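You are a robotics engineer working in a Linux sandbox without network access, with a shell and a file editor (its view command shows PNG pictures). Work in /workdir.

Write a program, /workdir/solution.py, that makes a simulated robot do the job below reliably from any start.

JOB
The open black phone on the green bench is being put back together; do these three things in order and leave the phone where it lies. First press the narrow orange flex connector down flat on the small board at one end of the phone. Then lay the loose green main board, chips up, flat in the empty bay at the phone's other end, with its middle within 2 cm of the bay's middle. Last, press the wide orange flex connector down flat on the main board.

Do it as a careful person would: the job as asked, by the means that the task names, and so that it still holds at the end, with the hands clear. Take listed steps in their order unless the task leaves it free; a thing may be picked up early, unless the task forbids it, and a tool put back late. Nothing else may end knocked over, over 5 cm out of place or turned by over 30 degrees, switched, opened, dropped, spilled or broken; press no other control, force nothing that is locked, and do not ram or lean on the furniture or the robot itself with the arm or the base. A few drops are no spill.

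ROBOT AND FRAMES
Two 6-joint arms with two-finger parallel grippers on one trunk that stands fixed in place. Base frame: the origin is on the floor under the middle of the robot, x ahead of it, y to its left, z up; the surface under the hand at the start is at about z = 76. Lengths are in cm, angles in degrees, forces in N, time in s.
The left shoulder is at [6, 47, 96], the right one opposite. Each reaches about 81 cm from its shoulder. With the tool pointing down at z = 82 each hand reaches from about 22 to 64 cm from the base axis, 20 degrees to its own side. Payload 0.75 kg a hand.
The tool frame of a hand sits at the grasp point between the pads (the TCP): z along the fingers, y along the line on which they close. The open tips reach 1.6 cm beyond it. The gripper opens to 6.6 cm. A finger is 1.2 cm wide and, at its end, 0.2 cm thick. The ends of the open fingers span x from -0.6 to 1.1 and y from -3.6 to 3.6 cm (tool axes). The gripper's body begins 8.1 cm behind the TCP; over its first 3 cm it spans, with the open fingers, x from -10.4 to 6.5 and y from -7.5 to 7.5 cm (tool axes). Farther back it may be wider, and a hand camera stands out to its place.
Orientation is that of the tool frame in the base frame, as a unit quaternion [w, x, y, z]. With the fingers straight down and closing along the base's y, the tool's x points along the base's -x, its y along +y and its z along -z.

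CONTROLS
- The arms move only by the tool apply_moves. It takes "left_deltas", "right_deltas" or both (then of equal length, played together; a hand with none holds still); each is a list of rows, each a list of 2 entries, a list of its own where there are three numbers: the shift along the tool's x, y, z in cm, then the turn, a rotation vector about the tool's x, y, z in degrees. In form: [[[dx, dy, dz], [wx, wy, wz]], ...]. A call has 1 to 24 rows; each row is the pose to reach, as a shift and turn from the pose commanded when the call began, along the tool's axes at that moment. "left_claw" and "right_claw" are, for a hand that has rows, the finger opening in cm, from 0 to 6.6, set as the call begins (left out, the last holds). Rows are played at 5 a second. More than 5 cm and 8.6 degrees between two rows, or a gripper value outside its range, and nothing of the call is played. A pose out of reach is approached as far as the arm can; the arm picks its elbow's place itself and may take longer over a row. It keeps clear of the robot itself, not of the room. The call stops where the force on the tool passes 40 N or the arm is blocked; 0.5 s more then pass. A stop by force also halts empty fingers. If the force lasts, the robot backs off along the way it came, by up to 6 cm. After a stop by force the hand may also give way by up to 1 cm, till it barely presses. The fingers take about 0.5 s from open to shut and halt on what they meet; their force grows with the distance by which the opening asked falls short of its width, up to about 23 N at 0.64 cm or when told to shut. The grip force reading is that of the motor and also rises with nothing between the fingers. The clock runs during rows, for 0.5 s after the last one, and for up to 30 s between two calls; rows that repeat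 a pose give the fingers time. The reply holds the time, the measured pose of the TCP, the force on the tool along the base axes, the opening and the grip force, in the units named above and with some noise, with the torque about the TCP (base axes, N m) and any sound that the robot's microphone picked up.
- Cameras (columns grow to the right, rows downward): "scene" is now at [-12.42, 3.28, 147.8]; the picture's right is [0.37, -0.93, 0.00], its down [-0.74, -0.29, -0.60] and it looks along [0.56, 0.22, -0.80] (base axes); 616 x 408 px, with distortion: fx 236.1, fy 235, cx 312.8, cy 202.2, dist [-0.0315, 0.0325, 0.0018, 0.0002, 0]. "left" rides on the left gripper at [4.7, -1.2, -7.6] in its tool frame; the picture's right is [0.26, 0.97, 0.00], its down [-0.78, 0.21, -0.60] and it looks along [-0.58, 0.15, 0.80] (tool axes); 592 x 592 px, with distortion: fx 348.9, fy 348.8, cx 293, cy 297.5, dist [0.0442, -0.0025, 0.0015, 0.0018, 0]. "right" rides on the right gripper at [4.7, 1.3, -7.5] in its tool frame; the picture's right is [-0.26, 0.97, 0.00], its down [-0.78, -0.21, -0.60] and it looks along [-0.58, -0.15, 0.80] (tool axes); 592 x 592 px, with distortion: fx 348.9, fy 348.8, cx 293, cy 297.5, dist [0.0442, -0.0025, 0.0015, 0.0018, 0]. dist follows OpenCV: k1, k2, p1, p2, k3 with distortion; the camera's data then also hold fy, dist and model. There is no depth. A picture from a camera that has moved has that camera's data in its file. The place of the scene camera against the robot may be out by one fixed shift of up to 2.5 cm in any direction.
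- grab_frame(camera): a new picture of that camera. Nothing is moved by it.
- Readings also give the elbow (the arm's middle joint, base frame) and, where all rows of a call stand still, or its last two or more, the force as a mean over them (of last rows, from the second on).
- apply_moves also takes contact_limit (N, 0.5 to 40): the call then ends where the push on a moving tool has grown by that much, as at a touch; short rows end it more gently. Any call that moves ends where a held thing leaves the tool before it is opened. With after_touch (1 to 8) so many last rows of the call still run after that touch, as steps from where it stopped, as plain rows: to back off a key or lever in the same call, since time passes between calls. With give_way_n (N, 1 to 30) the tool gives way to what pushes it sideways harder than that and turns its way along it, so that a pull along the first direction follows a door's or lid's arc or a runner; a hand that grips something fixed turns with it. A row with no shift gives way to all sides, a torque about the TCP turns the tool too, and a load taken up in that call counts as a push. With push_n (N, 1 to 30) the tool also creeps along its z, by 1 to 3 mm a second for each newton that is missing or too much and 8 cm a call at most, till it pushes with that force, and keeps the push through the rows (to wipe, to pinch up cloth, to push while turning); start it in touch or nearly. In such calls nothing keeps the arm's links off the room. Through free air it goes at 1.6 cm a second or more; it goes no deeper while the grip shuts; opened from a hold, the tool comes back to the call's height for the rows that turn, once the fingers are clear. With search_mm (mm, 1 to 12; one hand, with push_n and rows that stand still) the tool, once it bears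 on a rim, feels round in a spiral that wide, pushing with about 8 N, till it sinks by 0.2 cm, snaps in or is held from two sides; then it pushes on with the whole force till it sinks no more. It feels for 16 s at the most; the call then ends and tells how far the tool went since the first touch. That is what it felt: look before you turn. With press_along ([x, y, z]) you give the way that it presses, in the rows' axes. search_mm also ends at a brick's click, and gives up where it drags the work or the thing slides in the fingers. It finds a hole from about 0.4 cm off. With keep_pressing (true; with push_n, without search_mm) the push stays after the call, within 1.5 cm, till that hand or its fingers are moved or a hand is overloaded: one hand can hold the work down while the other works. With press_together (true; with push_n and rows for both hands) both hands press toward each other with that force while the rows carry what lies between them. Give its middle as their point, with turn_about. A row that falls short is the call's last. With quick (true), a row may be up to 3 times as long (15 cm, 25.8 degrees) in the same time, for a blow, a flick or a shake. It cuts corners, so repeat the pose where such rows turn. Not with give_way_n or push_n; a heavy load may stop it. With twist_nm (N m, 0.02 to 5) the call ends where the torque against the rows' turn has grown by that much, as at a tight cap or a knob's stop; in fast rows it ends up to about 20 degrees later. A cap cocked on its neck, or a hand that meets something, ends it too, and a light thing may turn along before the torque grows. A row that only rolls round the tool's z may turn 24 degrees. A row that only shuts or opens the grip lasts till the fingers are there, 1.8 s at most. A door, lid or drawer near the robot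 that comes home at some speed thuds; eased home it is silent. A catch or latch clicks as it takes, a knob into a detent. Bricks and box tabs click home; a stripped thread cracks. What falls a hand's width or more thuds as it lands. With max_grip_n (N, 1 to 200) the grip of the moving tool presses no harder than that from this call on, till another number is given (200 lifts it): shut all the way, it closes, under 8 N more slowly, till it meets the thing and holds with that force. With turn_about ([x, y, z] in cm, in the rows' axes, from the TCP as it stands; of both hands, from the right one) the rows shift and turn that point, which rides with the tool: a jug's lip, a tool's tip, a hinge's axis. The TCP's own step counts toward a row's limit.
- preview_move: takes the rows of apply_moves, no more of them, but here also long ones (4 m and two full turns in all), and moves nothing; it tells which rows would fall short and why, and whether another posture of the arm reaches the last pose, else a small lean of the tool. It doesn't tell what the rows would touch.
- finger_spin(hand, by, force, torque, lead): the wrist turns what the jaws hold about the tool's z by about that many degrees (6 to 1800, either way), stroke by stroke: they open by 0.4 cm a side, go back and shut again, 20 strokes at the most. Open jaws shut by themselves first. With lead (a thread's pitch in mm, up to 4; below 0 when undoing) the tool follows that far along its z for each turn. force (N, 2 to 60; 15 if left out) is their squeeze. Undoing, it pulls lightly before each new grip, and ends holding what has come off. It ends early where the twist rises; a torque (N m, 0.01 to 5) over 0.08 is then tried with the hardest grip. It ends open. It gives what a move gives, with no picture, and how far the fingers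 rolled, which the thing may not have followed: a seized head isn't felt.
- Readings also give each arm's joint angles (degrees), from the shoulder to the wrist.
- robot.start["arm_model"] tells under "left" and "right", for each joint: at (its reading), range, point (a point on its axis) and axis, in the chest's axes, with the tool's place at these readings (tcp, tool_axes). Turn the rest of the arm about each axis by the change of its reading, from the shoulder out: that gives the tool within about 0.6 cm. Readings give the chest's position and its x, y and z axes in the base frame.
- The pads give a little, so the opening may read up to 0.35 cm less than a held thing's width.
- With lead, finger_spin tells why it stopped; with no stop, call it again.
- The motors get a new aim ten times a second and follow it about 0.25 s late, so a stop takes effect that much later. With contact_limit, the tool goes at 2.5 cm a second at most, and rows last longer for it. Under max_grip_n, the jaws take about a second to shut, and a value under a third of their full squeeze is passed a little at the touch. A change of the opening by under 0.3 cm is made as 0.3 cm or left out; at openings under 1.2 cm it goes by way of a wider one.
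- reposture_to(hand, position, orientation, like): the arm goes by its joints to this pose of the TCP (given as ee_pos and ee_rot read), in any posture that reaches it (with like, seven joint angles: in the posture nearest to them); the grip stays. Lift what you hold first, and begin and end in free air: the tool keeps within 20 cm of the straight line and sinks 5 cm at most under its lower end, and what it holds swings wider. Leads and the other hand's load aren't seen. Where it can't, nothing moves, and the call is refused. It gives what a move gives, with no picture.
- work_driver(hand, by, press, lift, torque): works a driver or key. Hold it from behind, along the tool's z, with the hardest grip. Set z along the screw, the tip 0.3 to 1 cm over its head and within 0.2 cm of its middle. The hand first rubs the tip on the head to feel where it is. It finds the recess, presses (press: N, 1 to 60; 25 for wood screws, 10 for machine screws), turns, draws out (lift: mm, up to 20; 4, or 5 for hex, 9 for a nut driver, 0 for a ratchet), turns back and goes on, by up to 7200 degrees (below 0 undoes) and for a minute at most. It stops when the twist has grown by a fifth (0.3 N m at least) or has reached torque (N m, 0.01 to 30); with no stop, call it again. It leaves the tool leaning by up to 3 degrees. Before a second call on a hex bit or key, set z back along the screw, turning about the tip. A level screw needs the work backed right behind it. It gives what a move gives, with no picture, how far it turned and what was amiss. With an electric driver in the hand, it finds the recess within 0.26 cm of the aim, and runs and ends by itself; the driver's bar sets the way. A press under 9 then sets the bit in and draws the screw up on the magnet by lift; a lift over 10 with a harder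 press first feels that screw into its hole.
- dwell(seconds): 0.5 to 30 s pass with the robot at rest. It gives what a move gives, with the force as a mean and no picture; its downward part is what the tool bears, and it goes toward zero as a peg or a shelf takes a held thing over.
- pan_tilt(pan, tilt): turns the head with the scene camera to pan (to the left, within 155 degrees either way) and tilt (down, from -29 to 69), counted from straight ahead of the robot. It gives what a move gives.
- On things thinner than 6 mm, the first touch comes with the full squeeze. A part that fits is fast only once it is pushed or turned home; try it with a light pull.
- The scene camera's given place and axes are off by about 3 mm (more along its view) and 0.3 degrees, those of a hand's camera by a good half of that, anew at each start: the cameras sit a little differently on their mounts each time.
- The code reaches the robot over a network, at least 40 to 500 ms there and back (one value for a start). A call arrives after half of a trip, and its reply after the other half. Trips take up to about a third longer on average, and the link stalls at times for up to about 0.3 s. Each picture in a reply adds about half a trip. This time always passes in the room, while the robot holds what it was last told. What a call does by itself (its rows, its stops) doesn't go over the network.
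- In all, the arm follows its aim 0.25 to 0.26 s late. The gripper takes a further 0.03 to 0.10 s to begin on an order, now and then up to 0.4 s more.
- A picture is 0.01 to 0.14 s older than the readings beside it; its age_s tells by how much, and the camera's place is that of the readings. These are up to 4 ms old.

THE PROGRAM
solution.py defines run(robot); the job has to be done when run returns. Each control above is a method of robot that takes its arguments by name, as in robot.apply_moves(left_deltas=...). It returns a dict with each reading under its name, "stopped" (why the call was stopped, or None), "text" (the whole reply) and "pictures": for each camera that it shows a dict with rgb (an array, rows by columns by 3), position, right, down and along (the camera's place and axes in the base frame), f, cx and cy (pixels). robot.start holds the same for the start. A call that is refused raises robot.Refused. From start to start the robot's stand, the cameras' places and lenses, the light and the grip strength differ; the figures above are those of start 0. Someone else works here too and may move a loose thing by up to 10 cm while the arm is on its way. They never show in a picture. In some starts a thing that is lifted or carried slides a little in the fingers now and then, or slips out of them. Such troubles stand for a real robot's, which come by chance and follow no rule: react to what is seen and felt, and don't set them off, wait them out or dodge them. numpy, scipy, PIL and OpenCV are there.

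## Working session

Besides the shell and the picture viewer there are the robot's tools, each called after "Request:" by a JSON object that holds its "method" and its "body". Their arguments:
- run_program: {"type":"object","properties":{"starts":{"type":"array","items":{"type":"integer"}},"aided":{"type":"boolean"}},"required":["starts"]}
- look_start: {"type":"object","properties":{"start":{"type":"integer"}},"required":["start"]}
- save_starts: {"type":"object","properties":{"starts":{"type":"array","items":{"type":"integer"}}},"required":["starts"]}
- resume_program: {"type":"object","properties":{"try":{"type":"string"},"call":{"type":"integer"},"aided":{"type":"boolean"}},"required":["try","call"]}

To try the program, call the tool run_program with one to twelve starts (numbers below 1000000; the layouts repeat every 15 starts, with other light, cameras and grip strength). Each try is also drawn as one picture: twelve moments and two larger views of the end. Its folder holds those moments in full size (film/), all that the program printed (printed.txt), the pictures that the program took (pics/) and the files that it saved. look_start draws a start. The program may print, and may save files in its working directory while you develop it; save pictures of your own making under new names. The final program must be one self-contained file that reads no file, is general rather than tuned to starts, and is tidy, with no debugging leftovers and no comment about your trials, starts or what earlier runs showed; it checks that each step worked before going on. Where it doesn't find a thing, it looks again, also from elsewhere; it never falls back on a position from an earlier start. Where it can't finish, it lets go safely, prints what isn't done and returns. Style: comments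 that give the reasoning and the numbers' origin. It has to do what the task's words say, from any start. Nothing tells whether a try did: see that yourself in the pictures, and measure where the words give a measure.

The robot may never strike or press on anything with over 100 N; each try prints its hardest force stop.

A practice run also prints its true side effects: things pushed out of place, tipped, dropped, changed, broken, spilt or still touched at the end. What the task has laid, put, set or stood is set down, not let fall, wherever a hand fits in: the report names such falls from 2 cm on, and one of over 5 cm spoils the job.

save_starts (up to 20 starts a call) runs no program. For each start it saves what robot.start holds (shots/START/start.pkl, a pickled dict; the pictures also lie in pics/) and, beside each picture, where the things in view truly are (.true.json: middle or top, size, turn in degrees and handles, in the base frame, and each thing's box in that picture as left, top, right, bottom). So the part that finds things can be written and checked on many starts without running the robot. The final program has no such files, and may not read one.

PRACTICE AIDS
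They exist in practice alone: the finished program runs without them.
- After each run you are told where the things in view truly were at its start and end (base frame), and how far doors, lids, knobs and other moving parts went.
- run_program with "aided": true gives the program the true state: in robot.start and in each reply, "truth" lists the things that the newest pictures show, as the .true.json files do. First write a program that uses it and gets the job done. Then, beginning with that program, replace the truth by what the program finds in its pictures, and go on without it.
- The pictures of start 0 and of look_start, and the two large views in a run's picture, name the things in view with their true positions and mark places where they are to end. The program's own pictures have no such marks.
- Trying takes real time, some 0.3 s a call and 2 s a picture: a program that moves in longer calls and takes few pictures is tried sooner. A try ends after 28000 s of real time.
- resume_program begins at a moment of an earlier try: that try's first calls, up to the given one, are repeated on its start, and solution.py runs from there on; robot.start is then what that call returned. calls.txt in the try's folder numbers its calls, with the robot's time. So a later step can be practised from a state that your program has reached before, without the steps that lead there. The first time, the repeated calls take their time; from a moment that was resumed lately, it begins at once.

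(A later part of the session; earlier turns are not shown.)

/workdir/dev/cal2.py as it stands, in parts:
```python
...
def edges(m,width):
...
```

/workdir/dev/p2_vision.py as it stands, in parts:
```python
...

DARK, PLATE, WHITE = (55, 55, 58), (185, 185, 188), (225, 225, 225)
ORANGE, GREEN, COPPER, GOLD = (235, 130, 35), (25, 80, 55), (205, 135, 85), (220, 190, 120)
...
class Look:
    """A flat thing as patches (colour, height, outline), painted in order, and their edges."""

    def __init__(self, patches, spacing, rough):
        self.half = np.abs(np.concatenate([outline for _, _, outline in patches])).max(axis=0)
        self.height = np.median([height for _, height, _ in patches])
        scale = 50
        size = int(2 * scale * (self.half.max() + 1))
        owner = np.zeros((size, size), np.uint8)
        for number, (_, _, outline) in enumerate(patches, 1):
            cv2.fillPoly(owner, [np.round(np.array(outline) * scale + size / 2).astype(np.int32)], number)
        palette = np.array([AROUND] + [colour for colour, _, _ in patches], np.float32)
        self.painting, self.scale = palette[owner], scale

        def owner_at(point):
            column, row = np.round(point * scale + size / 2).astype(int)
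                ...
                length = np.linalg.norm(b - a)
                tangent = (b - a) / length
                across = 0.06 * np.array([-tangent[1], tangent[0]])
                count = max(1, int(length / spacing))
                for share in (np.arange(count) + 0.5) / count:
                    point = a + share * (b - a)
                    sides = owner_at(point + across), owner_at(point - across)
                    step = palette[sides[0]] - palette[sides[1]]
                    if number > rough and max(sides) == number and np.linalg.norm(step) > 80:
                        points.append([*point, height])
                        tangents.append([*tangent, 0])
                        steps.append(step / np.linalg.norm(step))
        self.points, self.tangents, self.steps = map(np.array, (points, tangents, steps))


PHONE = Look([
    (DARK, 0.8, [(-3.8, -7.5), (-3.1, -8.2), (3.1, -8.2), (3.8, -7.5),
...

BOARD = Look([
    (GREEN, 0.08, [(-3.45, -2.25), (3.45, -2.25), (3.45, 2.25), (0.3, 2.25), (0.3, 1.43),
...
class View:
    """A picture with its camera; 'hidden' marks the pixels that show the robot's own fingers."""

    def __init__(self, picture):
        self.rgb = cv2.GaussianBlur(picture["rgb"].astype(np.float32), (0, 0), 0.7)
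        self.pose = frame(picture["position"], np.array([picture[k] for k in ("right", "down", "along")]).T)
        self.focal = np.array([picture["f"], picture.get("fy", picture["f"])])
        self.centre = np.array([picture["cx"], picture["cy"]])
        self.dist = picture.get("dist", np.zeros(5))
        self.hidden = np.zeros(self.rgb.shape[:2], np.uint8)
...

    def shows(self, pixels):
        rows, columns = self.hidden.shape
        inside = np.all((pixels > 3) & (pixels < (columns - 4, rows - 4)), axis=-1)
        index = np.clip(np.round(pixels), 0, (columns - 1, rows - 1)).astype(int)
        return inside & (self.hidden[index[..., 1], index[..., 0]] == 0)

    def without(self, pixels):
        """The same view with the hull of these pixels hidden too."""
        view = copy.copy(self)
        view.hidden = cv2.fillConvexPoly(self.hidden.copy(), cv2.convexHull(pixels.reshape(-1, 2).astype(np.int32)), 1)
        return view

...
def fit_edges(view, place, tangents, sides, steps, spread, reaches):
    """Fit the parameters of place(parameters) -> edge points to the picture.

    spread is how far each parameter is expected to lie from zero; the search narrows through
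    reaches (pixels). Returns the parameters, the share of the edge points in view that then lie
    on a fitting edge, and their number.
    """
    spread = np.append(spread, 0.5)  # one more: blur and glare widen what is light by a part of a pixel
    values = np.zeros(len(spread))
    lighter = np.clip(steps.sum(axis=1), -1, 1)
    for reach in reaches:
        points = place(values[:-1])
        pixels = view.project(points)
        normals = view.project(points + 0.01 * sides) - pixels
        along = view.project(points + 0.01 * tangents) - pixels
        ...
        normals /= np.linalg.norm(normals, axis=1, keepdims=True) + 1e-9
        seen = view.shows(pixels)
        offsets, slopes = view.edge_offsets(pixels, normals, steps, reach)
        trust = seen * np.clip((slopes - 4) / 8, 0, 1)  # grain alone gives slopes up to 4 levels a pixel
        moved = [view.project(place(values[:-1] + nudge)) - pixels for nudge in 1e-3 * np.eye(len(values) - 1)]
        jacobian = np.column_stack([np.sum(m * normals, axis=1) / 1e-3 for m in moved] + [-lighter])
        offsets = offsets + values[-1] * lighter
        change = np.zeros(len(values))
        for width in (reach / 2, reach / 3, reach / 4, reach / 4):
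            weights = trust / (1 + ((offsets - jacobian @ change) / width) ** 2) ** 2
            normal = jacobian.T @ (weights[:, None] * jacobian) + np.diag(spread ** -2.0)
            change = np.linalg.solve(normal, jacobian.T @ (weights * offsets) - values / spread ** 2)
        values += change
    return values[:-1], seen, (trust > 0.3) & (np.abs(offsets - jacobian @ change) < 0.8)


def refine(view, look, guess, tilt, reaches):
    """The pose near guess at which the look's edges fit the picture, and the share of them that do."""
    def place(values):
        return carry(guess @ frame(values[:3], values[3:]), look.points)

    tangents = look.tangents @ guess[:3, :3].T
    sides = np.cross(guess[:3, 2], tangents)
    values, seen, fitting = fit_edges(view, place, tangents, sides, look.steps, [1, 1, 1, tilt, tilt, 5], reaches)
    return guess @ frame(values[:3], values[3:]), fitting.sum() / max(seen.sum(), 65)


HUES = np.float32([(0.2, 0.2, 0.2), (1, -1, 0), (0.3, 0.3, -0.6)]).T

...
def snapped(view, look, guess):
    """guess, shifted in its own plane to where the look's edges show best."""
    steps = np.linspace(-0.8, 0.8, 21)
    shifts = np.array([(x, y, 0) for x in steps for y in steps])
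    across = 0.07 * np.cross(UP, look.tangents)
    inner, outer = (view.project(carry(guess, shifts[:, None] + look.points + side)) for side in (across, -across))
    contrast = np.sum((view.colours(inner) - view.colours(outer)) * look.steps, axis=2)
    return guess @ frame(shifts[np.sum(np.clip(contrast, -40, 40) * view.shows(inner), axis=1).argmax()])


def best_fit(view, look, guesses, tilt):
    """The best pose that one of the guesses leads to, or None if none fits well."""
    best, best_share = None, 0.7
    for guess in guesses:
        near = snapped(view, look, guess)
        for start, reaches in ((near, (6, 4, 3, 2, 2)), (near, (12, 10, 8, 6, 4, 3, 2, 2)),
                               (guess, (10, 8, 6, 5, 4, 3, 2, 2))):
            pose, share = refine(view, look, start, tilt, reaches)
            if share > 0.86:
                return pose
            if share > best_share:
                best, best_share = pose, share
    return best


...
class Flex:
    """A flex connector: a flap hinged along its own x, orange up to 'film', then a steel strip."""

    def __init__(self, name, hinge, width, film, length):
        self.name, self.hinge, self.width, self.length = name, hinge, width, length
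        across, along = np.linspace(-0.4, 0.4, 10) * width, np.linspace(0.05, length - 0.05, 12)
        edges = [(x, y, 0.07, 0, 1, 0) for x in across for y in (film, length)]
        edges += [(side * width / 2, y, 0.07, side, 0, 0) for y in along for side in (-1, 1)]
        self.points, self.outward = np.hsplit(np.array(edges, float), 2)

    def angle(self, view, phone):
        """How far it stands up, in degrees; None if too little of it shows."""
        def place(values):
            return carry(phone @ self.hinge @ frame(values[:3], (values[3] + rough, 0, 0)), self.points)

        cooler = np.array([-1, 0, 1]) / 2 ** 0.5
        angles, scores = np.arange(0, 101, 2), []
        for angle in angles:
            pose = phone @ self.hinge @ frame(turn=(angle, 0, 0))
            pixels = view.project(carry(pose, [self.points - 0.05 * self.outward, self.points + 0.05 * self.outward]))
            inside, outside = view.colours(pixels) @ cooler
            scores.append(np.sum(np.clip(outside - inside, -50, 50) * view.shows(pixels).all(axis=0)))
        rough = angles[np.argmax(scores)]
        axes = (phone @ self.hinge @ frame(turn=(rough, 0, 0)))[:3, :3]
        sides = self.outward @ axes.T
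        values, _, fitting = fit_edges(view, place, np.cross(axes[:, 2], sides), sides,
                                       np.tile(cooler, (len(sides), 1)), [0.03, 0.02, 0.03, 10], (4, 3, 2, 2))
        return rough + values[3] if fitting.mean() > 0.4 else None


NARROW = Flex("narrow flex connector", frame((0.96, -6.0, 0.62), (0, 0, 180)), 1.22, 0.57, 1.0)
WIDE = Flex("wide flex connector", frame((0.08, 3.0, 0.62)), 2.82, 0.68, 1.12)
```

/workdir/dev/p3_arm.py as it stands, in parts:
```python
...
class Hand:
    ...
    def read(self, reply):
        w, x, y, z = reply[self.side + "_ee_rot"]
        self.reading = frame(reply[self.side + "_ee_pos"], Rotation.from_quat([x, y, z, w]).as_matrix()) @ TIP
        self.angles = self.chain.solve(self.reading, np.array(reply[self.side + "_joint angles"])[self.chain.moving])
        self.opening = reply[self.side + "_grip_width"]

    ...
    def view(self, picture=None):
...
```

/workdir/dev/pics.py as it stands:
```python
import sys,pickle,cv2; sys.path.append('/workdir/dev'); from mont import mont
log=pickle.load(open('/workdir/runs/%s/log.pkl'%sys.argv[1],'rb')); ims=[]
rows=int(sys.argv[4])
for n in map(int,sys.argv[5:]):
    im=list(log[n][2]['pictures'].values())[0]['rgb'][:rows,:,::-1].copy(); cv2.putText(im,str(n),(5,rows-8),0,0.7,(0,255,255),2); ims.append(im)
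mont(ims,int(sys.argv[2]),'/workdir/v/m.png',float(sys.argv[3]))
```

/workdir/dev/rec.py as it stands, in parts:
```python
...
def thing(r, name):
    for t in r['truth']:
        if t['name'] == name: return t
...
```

```bash
cd /workdir && mkdir -p dev/bak && cp dev/p[1-4]_*.py dev/bak/ && cat > dev/p1_geom.py <<'E'
"""Put the open phone back together: narrow flex connector, main board, wide flex connector.

The bay leaves the board about a millimetre of room, while the arm's readings are out by several
millimetres and degrees. So every approach is steered by the hand's own camera: models of phone
and board are fitted to the picture, and the hand is moved by what is missing between its
fingertips and the thing. Errors of the readings then cancel.

Lengths are in cm, angles in degrees, forces in N; a pose is a 4 x 4 matrix.
"""
import copy
import itertools

import cv2
import numpy as np
from scipy.spatial.transform import Rotation

# ---------------------------------------------------------------- poses

UP = np.array([0.0, 0.0, 1.0])


def frame(position=(0, 0, 0), turn=(0, 0, 0)):
    """A pose from a position and a turn, given as a rotation vector or a rotation matrix."""
    pose = np.eye(4)
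    turn = np.asarray(turn, float)
    rotation = Rotation.from_rotvec(turn, degrees=True) if turn.ndim == 1 else Rotation.from_matrix(turn)
    pose[:3, :3], pose[:3, 3] = rotation.as_matrix(), position
    return pose


def inverse(pose):
    return np.linalg.inv(pose)


def carry(pose, points):
    """Points given in the pose's own frame, in the frame that the pose is given in."""
    return np.asarray(points, float) @ pose[:3, :3].T + pose[:3, 3]


def turn_of(pose):
    return Rotation.from_matrix(pose[:3, :3]).as_rotvec(degrees=True)


def yaw_of(pose):
    return np.degrees(np.arctan2(pose[1, 0], pose[0, 0]))


def tilt_of(pose):
    return np.degrees(np.arccos(np.clip(pose[2, 2], -1, 1)))


def upright(pose):
    return frame(pose[:3, 3], (0, 0, yaw_of(pose)))


def raised(pose, height):
    return frame(height * UP) @ pose


def error_to(goal, pose):
    """The shift and the turn, along the base axes, that take pose to goal."""
    return np.append(goal[:3, 3] - pose[:3, 3], turn_of(goal @ inverse(pose)))


def stages(start, end, length, angle):
    """Poses on the straight way from start (left out) to end, at most this length and angle apart."""
    shift, turn = np.split(error_to(end, start), 2)
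    count = int(max(np.linalg.norm(shift) / length, np.linalg.norm(turn) / angle)) + 1
    return [frame(start[:3, 3] + share * shift, share * turn) @ frame(turn=start[:3, :3])
            for share in np.arange(1, count + 1) / count]


E
python3 - <<'E'
p='/workdir/dev/p2_vision.py'; s=open(p).read()
def rep(a,b):
    global s
    assert s.count(a)==1,(s.count(a),a)
    s=s.replace(a,b)
rep('''DARK, PLATE, WHITE =''','''# Colours (RGB) and outlines are the parts' own, measured on rectified close-up pictures. Only the
# direction of a colour step is used, so brightness and colour cast matter little.
DARK, PLATE, WHITE =''')
rep('''    """A flat thing as patches (colour, height, outline), painted in order, and their edges."""
''','''    """A flat thing as patches (colour, height, outline), painted in order, and the edges between them.

    Edge points lie 'spacing' apart. The first 'rough' patches only serve the coarse search: their
    borders are rounded, shaded or seen against anything, and would bias the fit.
    """
''')
rep("        scale = 50\n","        scale = 50  # pixels a cm: finer than any camera sees it\n")
rep('''                    if number > rough and''','''                    # Keep the edges that no later patch covers and that have a clear contrast.
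                    if number > rough and''')
rep('''PHONE = Look([''','''# The phone's frame: origin on the bench under its middle, y along it toward the bay. In order:
# body, mid-plate, small board, socket, two battery pads, the wide flex's cable with its label and
# its gap, the narrow flex's cable, and the dark end of the bay with its window.
PHONE = Look([''')
rep('''BOARD = Look([''','''# The board's frame: origin in the middle of its underside, axes as the phone's once it is fitted.
# In order: the card, its four screw rings, then shields, copper foils and the camera.
BOARD = Look([''')
rep('''    """A picture with its camera; 'hidden' marks the pixels that show the robot's own fingers."""''',
    '''    """A picture with its camera; 'hidden' marks the pixels where something else is in the way."""''')
rep('''    def shows(self, pixels):
''','''    def shows(self, pixels):
        """Which of the pixels lie inside the picture and aren't hidden."""
''')
rep('''        view.hidden = cv2.fillConvexPoly(self.hidden.copy(), cv2.convexHull(pixels.reshape(-1, 2).astype(np.int32)), 1)
''','''        hull = cv2.convexHull(pixels.reshape(-1, 2).astype(np.int32))
        view.hidden = cv2.fillConvexPoly(self.hidden.copy(), hull, 1)
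''')
rep('''    spread is how far each parameter is expected to lie from zero; the search narrows through
    reaches (pixels). Returns the parameters, the share of the edge points in view that then lie
    on a fitting edge, and their number.
''','''    Each point has its edge's direction, a direction across it and the colour step expected that
    way. spread is how far each parameter is expected to lie from zero; the search narrows through
    reaches (pixels). Returns the parameters, which points are in view, and which lie on an edge.
''')
rep('''        for width in (reach / 2, reach / 3, reach / 4, reach / 4):
''','''        for width in (reach / 2, reach / 3, reach / 4, reach / 4):  # stray edges lose their weight by and by
''')
rep('''    """The pose near guess at which the look's edges fit the picture, and the share of them that do."""
''','''    """The pose near guess at which the look's edges fit the picture, and the share of them that do.

    tilt is how far the thing may be tilted against the guess. The share is taken of 65 points at
    least (some 15 cm of edge), since a glimpse of a corner fits almost anywhere.
    """
''')
rep('''HUES = np.float32(''','''# Brightness, red against green, yellow against blue; hue is weighted up, as shadows spare it.
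HUES = np.float32(''')
rep('''    """guess, shifted in its own plane to where the look's edges show best."""''',
    '''    """guess, shifted in its own plane by up to 0.8 cm to where the look's edges show best."""''')
rep('''    """The best pose that one of the guesses leads to, or None if none fits well."""
''','''    """The best pose that one of the guesses leads to, or None if none fits well.

    At the true pose about nine in ten of the edge points fit; on the printed bench cover or on
    the wrong edges about half do. So 0.86 ends the search, and under 0.7 counts as not found.
    """
''')
rep('''    """A flex connector: a flap hinged along its own x, orange up to 'film', then a steel strip."""
''','''    """A flex connector: a flap hinged along its own x, orange up to 'film', then a brass-coloured strip."""
''')
rep('''        self.name, self.hinge, self.width, self.length = name, hinge, width, length
''','''        self.name, self.hinge, self.width, self.length = name, hinge, width, length
        # Its top face, 0.07 cm above the hinge, has four edges with the warmer colour inside.
''')
rep('''        """How far it stands up, in degrees; None if too little of it shows."""''',
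    '''        """How far it stands up, by a scan over its whole swing and a fit; None if too little of it shows."""''')
rep('''NARROW = Flex(''','''# Hinges in the phone's frame and sizes, measured like the outlines above.
NARROW = Flex(''')
s=s.rstrip('\n')+'\n\n\n'
open(p,'w').write(s)
E
python3 dev/pics.py 036_start23 2 1 330 $(grep "ANGLE" runs/036_start23/dbg.txt | cut -d' ' -f1) $(grep "SEATED" runs/036_start23/dbg.txt | cut -d' ' -f1 | head -1) 4
```

```text
Traceback (most recent call last):
  File "/workdir/dev/pics.py", line 5, in <module>
    im=list(log[n][2]['pictures'].values())[0]['rgb'][:rows,:,::-1].copy(); cv2.putText(im,str(n),(5,rows-8),0,0.7,(0,255,255),2); ims.append(im)
       ~~~~~~~~~~~~~~~~~~~~~~~~~~~~~~~~~~~~^^^
IndexError: list index out of range
```

View /workdir/v/m.png

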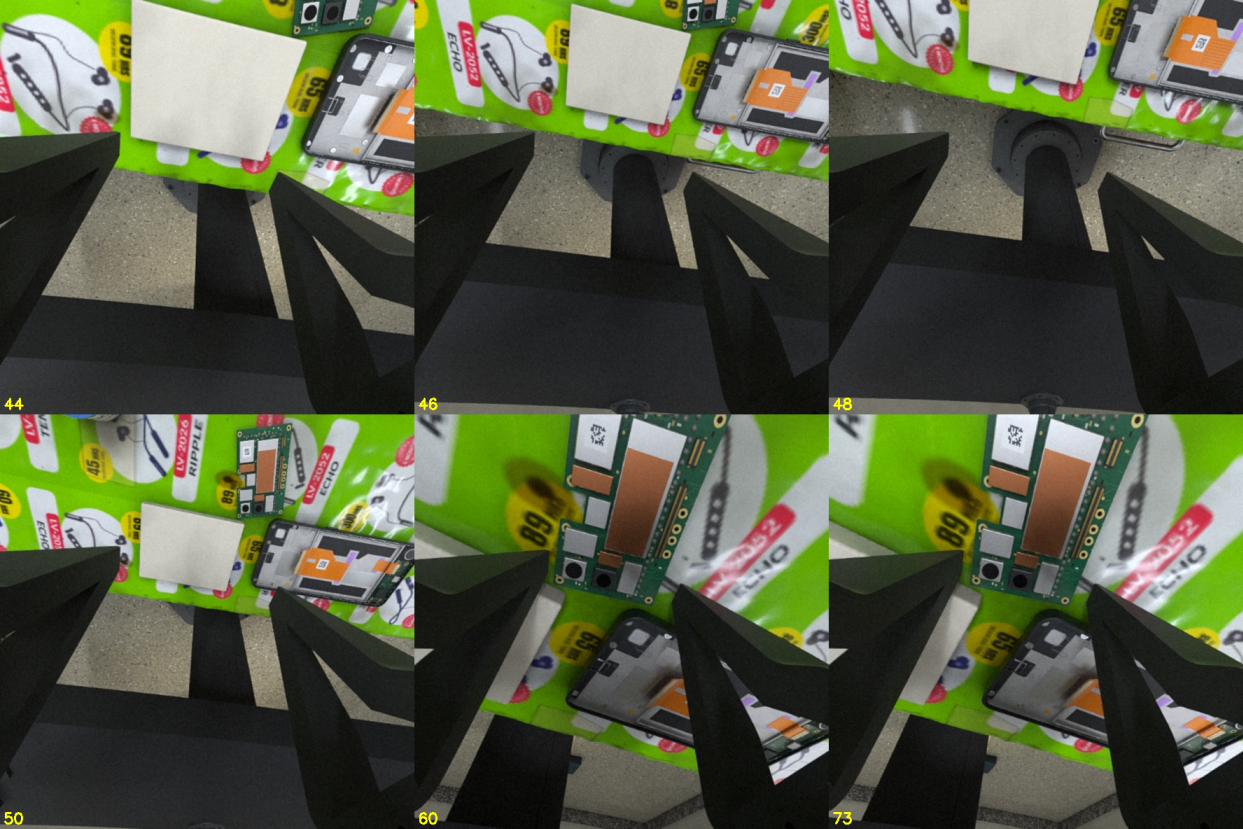

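```bash
cd /workdir && wc -l dev/p*.py && cat dev/p1_geom.py
```

```text
   72 dev/p1_geom.py
  317 dev/p2_vision.py
  232 dev/p3_arm.py
  355 dev/p4_job.py
    6 dev/pics.py
    9 dev/plot.py
  991 total
"""Put the open phone back together: narrow flex connector, main board, wide flex connector.

The bay leaves the board about a millimetre of room, while the arm's readings are out by several
millimetres and degrees. So every approach is steered by the hand's own camera: models of phone
and board are fitted to the picture, and the hand is moved by what is missing between its
fingertips and the thing. Errors of the readings then cancel.

Lengths are in cm, angles in degrees, forces in N; a pose is a 4 x 4 matrix.
"""
import copy
import itertools

import cv2
import numpy as np
from scipy.spatial.transform import Rotation

# ---------------------------------------------------------------- poses

UP = np.array([0.0, 0.0, 1.0])


def frame(position=(0, 0, 0), turn=(0, 0, 0)):
    """A pose from a position and a turn, given as a rotation vector or a rotation matrix."""
    pose = np.eye(4)
    turn = np.asarray(turn, float)
    rotation = Rotation.from_rotvec(turn, degrees=True) if turn.ndim == 1 else Rotation.from_matrix(turn)
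    pose[:3, :3], pose[:3, 3] = rotation.as_matrix(), position
    return pose


def inverse(pose):
    return np.linalg.inv(pose)


def carry(pose, points):
    """Points given in the pose's own frame, in the frame that the pose is given in."""
    return np.asarray(points, float) @ pose[:3, :3].T + pose[:3, 3]


def turn_of(pose):
    return Rotation.from_matrix(pose[:3, :3]).as_rotvec(degrees=True)


def yaw_of(pose):
    return np.degrees(np.arctan2(pose[1, 0], pose[0, 0]))


def tilt_of(pose):
    return np.degrees(np.arccos(np.clip(pose[2, 2], -1, 1)))


def upright(pose):
    return frame(pose[:3, 3], (0, 0, yaw_of(pose)))


def raised(pose, height):
    return frame(height * UP) @ pose


def error_to(goal, pose):
    """The shift and the turn, along the base axes, that take pose to goal."""
    return np.append(goal[:3, 3] - pose[:3, 3], turn_of(goal @ inverse(pose)))


def stages(start, end, length, angle):
    """Poses on the straight way from start (left out) to end, at most this length and angle apart."""
    shift, turn = np.split(error_to(end, start), 2)
    count = int(max(np.linalg.norm(shift) / length, np.linalg.norm(turn) / angle)) + 1
    return [frame(start[:3, 3] + share * shift, share * turn) @ frame(turn=start[:3, :3])
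            for share in np.arange(1, count + 1) / count]
```

```bash
cd /workdir && cat dev/p2_vision.py
```

```text
# ---------------------------------------------------------------- what the things look like

# Colours (RGB) and outlines are the parts' own, measured on rectified close-up pictures. Only the
# direction of a colour step is used, so brightness and colour cast matter little.
DARK, PLATE, WHITE = (55, 55, 58), (185, 185, 188), (225, 225, 225)
ORANGE, GREEN, COPPER, GOLD = (235, 130, 35), (25, 80, 55), (205, 135, 85), (220, 190, 120)
AROUND = (160, 175, 130)  # a mean of bench cover, tile and bay: all lighter than phone and board


def box(x0, x1, y0, y1):
    return [(x0, y0), (x1, y0), (x1, y1), (x0, y1)]


def disc(x, y, radius):
    return [(x + radius * np.cos(a), y + radius * np.sin(a)) for a in np.arange(12) * np.pi / 6]


class Look:
    """A flat thing as patches (colour, height, outline), painted in order, and the edges between them.

    Edge points lie 'spacing' apart. The first 'rough' patches only serve the coarse search: their
    borders are rounded, shaded or seen against anything, and would bias the fit.
    """

    def __init__(self, patches, spacing, rough):
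        self.half = np.abs(np.concatenate([outline for _, _, outline in patches])).max(axis=0)
        self.height = np.median([height for _, height, _ in patches])
        scale = 50  # pixels a cm: finer than any camera sees it
        size = int(2 * scale * (self.half.max() + 1))
        owner = np.zeros((size, size), np.uint8)
        for number, (_, _, outline) in enumerate(patches, 1):
            cv2.fillPoly(owner, [np.round(np.array(outline) * scale + size / 2).astype(np.int32)], number)
        palette = np.array([AROUND] + [colour for colour, _, _ in patches], np.float32)
        self.painting, self.scale = palette[owner], scale

        def owner_at(point):
            column, row = np.round(point * scale + size / 2).astype(int)
            return owner[row, column]

        points, tangents, steps = [], [], []
        for number, (_, height, outline) in enumerate(patches, 1):
            corners = np.array(outline, float)
            for a, b in zip(corners, np.roll(corners, -1, axis=0)):
                length = np.linalg.norm(b - a)
                tangent = (b - a) / length
                across = 0.06 * np.array([-tangent[1], tangent[0]])
                count = max(1, int(length / spacing))
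                for share in (np.arange(count) + 0.5) / count:
                    point = a + share * (b - a)
                    sides = owner_at(point + across), owner_at(point - across)
                    step = palette[sides[0]] - palette[sides[1]]
                    # Keep the edges that no later patch covers and that have a clear contrast.
                    if number > rough and max(sides) == number and np.linalg.norm(step) > 80:
                        points.append([*point, height])
                        tangents.append([*tangent, 0])
                        steps.append(step / np.linalg.norm(step))
        self.points, self.tangents, self.steps = map(np.array, (points, tangents, steps))


# The phone's frame: origin on the bench under its middle, y along it toward the bay. In order:
# body, mid-plate, small board, socket, two battery pads, the wide flex's cable with its label and
# its gap, the narrow flex's cable, and the dark end of the bay with its window.
PHONE = Look([
    (DARK, 0.8, [(-3.8, -7.5), (-3.1, -8.2), (3.1, -8.2), (3.8, -7.5),
                 (3.8, 7.5), (3.1, 8.2), (-3.1, 8.2), (-3.8, 7.5)]),
    (PLATE, 0.6, box(-3.5, 3.5, -6.2, 7.4)),
    (GREEN, 0.55, box(-3.25, 2.0, -7.9, -6.35)),
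    (PLATE, 0.7, box(-0.38, 0.27, -7.95, -7.33)),
    (DARK, 0.4, [(-3.07, -5.47), (-1.87, -5.47), (-1.87, -2.22), (-2.06, -2.07),
                 (-2.06, -1.25), (-1.76, -1.06), (-1.76, 2.37), (-3.07, 2.37)]),
    (DARK, 0.4, [(1.97, -5.68), (2.98, -5.68), (2.98, 2.37), (1.27, 2.37), (1.27, -1.15),
                 (2.08, -1.15), (2.08, -2.17), (1.27, -2.17), (1.27, -2.55), (1.97, -3.14)]),
    (ORANGE, 0.42, [(-1.53, -1.94), (0.66, -1.94), (0.66, -0.24), (1.69, 0.64), (1.69, 2.9), (-1.53, 2.9)]),
    (WHITE, 0.44, box(-0.48, 0.63, 0.40, 1.53)),
    (PLATE, 0.42, box(0.08, 0.48, 1.87, 2.9)),
    (ORANGE, 0.42, box(0.36, 1.55, -5.9, -4.66)),
    (DARK, 0.38, [(-3.5, 7.4), (1.2, 7.4), (1.2, 6.0), (3.5, 6.0), (3.5, 7.7), (-3.5, 7.7)]),
    (WHITE, 0.4, box(2.05, 2.87, 6.33, 7.15)),
], spacing=0.25, rough=3)

# The board's frame: origin in the middle of its underside, axes as the phone's once it is fitted.
# In order: the card, its four screw rings, then shields, copper foils and the camera.
BOARD = Look([
    (GREEN, 0.08, [(-3.45, -2.25), (3.45, -2.25), (3.45, 2.25), (0.3, 2.25), (0.3, 1.43),
                   (-0.72, 1.43), (-0.72, 2.25), (-3.45, 2.25)]),
    *[(GOLD, 0.08, disc(x, y, 0.185)) for x in (-3.19, 3.24) for y in (-2.01, 2.02)],
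    (PLATE, 0.25, box(-3.02, -1.60, -1.20, -0.45)),
    (COPPER, 0.25, box(-1.96, -1.42, -0.31, 0.62)),
    (PLATE, 0.3, box(-2.92, -2.0, 1.03, 1.95)),
    (DARK, 0.3, disc(-2.47, 1.51, 0.33)),
    (PLATE, 0.25, box(-1.80, -0.88, 0.82, 2.03)),
    (PLATE, 0.25, box(-1.29, 2.65, -1.20, 0.50)),
    (COPPER, 0.25, box(-1.29, 1.95, -1.05, 0.50)),
    (PLATE, 0.25, box(-0.59, 0.33, 0.61, 1.37)),
    (COPPER, 0.25, box(0.53, 1.10, 0.72, 2.04)),
    (PLATE, 0.25, box(1.26, 2.72, 0.84, 2.02)),
], spacing=0.2, rough=1)


# ---------------------------------------------------------------- pictures

class View:
    """A picture with its camera; 'hidden' marks the pixels where something else is in the way."""

    def __init__(self, picture):
        self.rgb = cv2.GaussianBlur(picture["rgb"].astype(np.float32), (0, 0), 0.7)
        self.pose = frame(picture["position"], np.array([picture[k] for k in ("right", "down", "along")]).T)
        self.focal = np.array([picture["f"], picture.get("fy", picture["f"])])
        self.centre = np.array([picture["cx"], picture["cy"]])
        self.dist = picture.get("dist", np.zeros(5))
        self.hidden = np.zeros(self.rgb.shape[:2], np.uint8)

    def project(self, points):
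        """Pixels of base-frame points; those behind or far beside the camera land off the picture."""
        local = carry(inverse(self.pose), points)
        x, y = np.moveaxis(np.clip(local[..., :2] / np.maximum(local[..., 2:], 1e-3), -1.6, 1.6), -1, 0)
        k1, k2, p1, p2, k3 = self.dist
        r2 = x * x + y * y
        radial = 1 + r2 * (k1 + r2 * (k2 + r2 * k3))
        bent = np.stack([x * radial + 2 * p1 * x * y + p2 * (r2 + 2 * x * x),
                         y * radial + 2 * p2 * x * y + p1 * (r2 + 2 * y * y)], axis=-1)
        return bent * self.focal + self.centre

    def colours(self, pixels):
        return cv2.remap(self.rgb, pixels.astype(np.float32), None, cv2.INTER_LINEAR,
                         borderMode=cv2.BORDER_REPLICATE)

    def shows(self, pixels):
        """Which of the pixels lie inside the picture and aren't hidden."""
        rows, columns = self.hidden.shape
        inside = np.all((pixels > 3) & (pixels < (columns - 4, rows - 4)), axis=-1)
        index = np.clip(np.round(pixels), 0, (columns - 1, rows - 1)).astype(int)
        return inside & (self.hidden[index[..., 1], index[..., 0]] == 0)

    def without(self, pixels):
        """The same view with the hull of these pixels hidden too."""
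        view = copy.copy(self)
        hull = cv2.convexHull(pixels.reshape(-1, 2).astype(np.int32))
        view.hidden = cv2.fillConvexPoly(self.hidden.copy(), hull, 1)
        return view

    def edge_offsets(self, pixels, normals, steps, reach):
        """How far along its normal each expected colour step lies, and how steep it is there."""
        offsets = np.arange(-reach - 1, reach + 1.01, 0.5)
        line = pixels[:, None] + offsets[None, :, None] * normals[:, None]
        beside = (normals[:, ::-1] * (1.5, -1.5))[:, None]
        profile = (self.colours(line - beside) + self.colours(line) + self.colours(line + beside)) / 3
        level = np.einsum("nmc,nc->nm", profile, steps)
        slope = (level[:, 2:] - level[:, :-2]) * self.shows(line[:, 1:-1])
        offsets = offsets[1:-1]
        peaks = (slope[:, 1:-1] >= slope[:, 2:]) & (slope[:, 1:-1] > slope[:, :-2])
        # The root keeps a strong edge further off from outbidding a fair one close by.
        merit = peaks * np.sqrt(np.maximum(slope[:, 1:-1], 0)) / (1 + (offsets[1:-1] / reach) ** 2)
        best, rows = merit.argmax(axis=1) + 1, np.arange(len(pixels))
        before, top, after = slope[rows, best - 1], slope[rows, best], slope[rows, best + 1]
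        fine = 0.25 * (after - before) / np.maximum(2 * top - before - after, 1e-6)
        return offsets[best] + np.clip(fine, -0.25, 0.25), top * (merit.max(axis=1) > 0)


def fit_edges(view, place, tangents, sides, steps, spread, reaches):
    """Fit the parameters of place(parameters) -> edge points to the picture.

    Each point has its edge's direction, a direction across it and the colour step expected that
    way. spread is how far each parameter is expected to lie from zero; the search narrows through
    reaches (pixels). Returns the parameters, which points are in view, and which lie on an edge.
    """
    spread = np.append(spread, 0.5)  # one more: blur and glare widen what is light by a part of a pixel
    values = np.zeros(len(spread))
    lighter = np.clip(steps.sum(axis=1), -1, 1)
    for reach in reaches:
        points = place(values[:-1])
        pixels = view.project(points)
        normals = view.project(points + 0.01 * sides) - pixels
        along = view.project(points + 0.01 * tangents) - pixels
        along /= np.linalg.norm(along, axis=1, keepdims=True) + 1e-9
        normals -= along * np.sum(normals * along, axis=1, keepdims=True)
        normals /= np.linalg.norm(normals, axis=1, keepdims=True) + 1e-9
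        seen = view.shows(pixels)
        offsets, slopes = view.edge_offsets(pixels, normals, steps, reach)
        trust = seen * np.clip((slopes - 4) / 8, 0, 1)  # grain alone gives slopes up to 4 levels a pixel
        moved = [view.project(place(values[:-1] + nudge)) - pixels for nudge in 1e-3 * np.eye(len(values) - 1)]
        jacobian = np.column_stack([np.sum(m * normals, axis=1) / 1e-3 for m in moved] + [-lighter])
        offsets = offsets + values[-1] * lighter
        change = np.zeros(len(values))
        for width in (reach / 2, reach / 3, reach / 4, reach / 4):  # stray edges lose their weight by and by
            weights = trust / (1 + ((offsets - jacobian @ change) / width) ** 2) ** 2
            normal = jacobian.T @ (weights[:, None] * jacobian) + np.diag(spread ** -2.0)
            change = np.linalg.solve(normal, jacobian.T @ (weights * offsets) - values / spread ** 2)
        values += change
    return values[:-1], seen, (trust > 0.3) & (np.abs(offsets - jacobian @ change) < 0.8)


def refine(view, look, guess, tilt, reaches):
    """The pose near guess at which the look's edges fit the picture, and the share of them that do.

    tilt is how far the thing may be tilted against the guess. The share is taken of 65 points at
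    least (some 15 cm of edge), since a glimpse of a corner fits almost anywhere.
    """
    def place(values):
        return carry(guess @ frame(values[:3], values[3:]), look.points)

    tangents = look.tangents @ guess[:3, :3].T
    sides = np.cross(guess[:3, 2], tangents)
    values, seen, fitting = fit_edges(view, place, tangents, sides, look.steps, [1, 1, 1, tilt, tilt, 5], reaches)
    return guess @ frame(values[:3], values[3:]), fitting.sum() / max(seen.sum(), 65)


# Brightness, red against green, yellow against blue; hue is weighted up, as shadows spare it.
HUES = np.float32([(0.2, 0.2, 0.2), (1, -1, 0), (0.3, 0.3, -0.6)]).T


def candidates(view, look, level, middle, radius, yaws, count):
    """Likely poses of a thing lying at this level near middle: its painting matched to a top view."""
    scale = 24 / look.half.max()  # pixels a cm: the thing is then about 48 pixels long
    side = 2 * int(scale * (np.linalg.norm(look.half) + 0.4)) + 1
    reach = int(radius * scale) + side // 2
    steps = (np.arange(3 * (2 * reach + 1)) - 3 * reach - 1) / (3 * scale)
    x, y = np.meshgrid(middle[0] + steps, middle[1] + steps)
    pixels = view.project(np.dstack([x, y, np.full_like(x, level + look.height)]))
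    top = np.where(view.shows(pixels)[..., None], view.colours(pixels), np.float32(AROUND))
    top = cv2.GaussianBlur(cv2.resize(top, (2 * reach + 1,) * 2, interpolation=cv2.INTER_AREA), (0, 0), 0.7) @ HUES
    painting = cv2.GaussianBlur(look.painting, (0, 0), 0.8 * look.scale / scale) @ HUES
    grid = np.dstack(np.meshgrid(*[(np.arange(side) - side // 2) / scale] * 2))
    scores = []
    for yaw in yaws:
        own = grid @ frame(turn=(0, 0, yaw))[:2, :2]
        template = cv2.remap(painting, np.float32(own * look.scale + len(painting) / 2), None, cv2.INTER_LINEAR,
                             borderMode=cv2.BORDER_REPLICATE)
        mask = np.all(np.abs(own) < look.half + 0.3, axis=2).astype(np.uint8)
        scores.append(cv2.matchTemplate(top, template, cv2.TM_CCOEFF_NORMED, mask=mask))
    scores = np.nan_to_num(np.array(scores), posinf=0, neginf=0)
    scores[scores > 1] = 0  # blank parts of the top view divide by nearly nothing
    rows, columns = np.indices(scores.shape[1:])
    for _ in range(count):
        turn, row, column = np.unravel_index(scores.argmax(), scores.shape)
        offset = (np.array([column, row]) - reach + side // 2) / scale
        yield frame((*(middle[:2] + offset), level), (0, 0, yaws[turn]))
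        alike = np.abs((yaws - yaws[turn] + 180) % 360 - 180) < 25
        scores[alike[:, None, None] & (np.hypot(rows - row, columns - column) < 1.5 * scale)] = -1


def snapped(view, look, guess):
    """guess, shifted in its own plane by up to 0.8 cm to where the look's edges show best."""
    steps = np.linspace(-0.8, 0.8, 21)
    shifts = np.array([(x, y, 0) for x in steps for y in steps])
    across = 0.07 * np.cross(UP, look.tangents)
    inner, outer = (view.project(carry(guess, shifts[:, None] + look.points + side)) for side in (across, -across))
    contrast = np.sum((view.colours(inner) - view.colours(outer)) * look.steps, axis=2)
    return guess @ frame(shifts[np.sum(np.clip(contrast, -40, 40) * view.shows(inner), axis=1).argmax()])


def best_fit(view, look, guesses, tilt):
    """The best pose that one of the guesses leads to, or None if none fits well.

    At the true pose about nine in ten of the edge points fit; on the printed bench cover or on
    the wrong edges about half do. So 0.86 ends the search, and under 0.7 counts as not found.
    """
    best, best_share = None, 0.7
    for guess in guesses:
        near = snapped(view, look, guess)
        for start, reaches in ((near, (6, 4, 3, 2, 2)), (near, (12, 10, 8, 6, 4, 3, 2, 2)),
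                               (guess, (10, 8, 6, 5, 4, 3, 2, 2))):
            pose, share = refine(view, look, start, tilt, reaches)
            if share > 0.86:
                return pose
            if share > best_share:
                best, best_share = pose, share
    return best


def find(view, look, level, middle, radius, tilt=3.0):
    """The pose of a thing lying about level near middle, or None."""
    return best_fit(view, look, candidates(view, look, level, middle, radius, np.arange(0, 360, 7.5), 8), tilt)


def track(view, look, guess, tilt):
    """The pose of a thing that was last seen at guess, or None."""
    nearby = candidates(view, look, guess[2, 3], guess[:2, 3], 3, yaw_of(guess) + np.arange(-15, 16, 5), 4)
    return best_fit(view, look, itertools.chain([guess], nearby), tilt)


class Flex:
    """A flex connector: a flap hinged along its own x, orange up to 'film', then a brass-coloured strip."""

    def __init__(self, name, hinge, width, film, length):
        self.name, self.hinge, self.width, self.length = name, hinge, width, length
        # Its top face, 0.07 cm above the hinge, has four edges with the warmer colour inside.
        across, along = np.linspace(-0.4, 0.4, 10) * width, np.linspace(0.05, length - 0.05, 12)
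        edges = [(x, y, 0.07, 0, 1, 0) for x in across for y in (film, length)]
        edges += [(side * width / 2, y, 0.07, side, 0, 0) for y in along for side in (-1, 1)]
        self.points, self.outward = np.hsplit(np.array(edges, float), 2)

    def angle(self, view, phone):
        """How far it stands up, by a scan over its whole swing and a fit; None if too little of it shows."""
        def place(values):
            return carry(phone @ self.hinge @ frame(values[:3], (values[3] + rough, 0, 0)), self.points)

        cooler = np.array([-1, 0, 1]) / 2 ** 0.5
        angles, scores = np.arange(0, 101, 2), []
        for angle in angles:
            pose = phone @ self.hinge @ frame(turn=(angle, 0, 0))
            pixels = view.project(carry(pose, [self.points - 0.05 * self.outward, self.points + 0.05 * self.outward]))
            inside, outside = view.colours(pixels) @ cooler
            scores.append(np.sum(np.clip(outside - inside, -50, 50) * view.shows(pixels).all(axis=0)))
        rough = angles[np.argmax(scores)]
        axes = (phone @ self.hinge @ frame(turn=(rough, 0, 0)))[:3, :3]
        sides = self.outward @ axes.T
        values, _, fitting = fit_edges(view, place, np.cross(axes[:, 2], sides), sides,
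                                       np.tile(cooler, (len(sides), 1)), [0.03, 0.02, 0.03, 10], (4, 3, 2, 2))
        return rough + values[3] if fitting.mean() > 0.4 else None


# Hinges in the phone's frame and sizes, measured like the outlines above.
NARROW = Flex("narrow flex connector", frame((0.96, -6.0, 0.62), (0, 0, 180)), 1.22, 0.57, 1.0)
WIDE = Flex("wide flex connector", frame((0.08, 3.0, 0.62)), 2.82, 0.68, 1.12)
```

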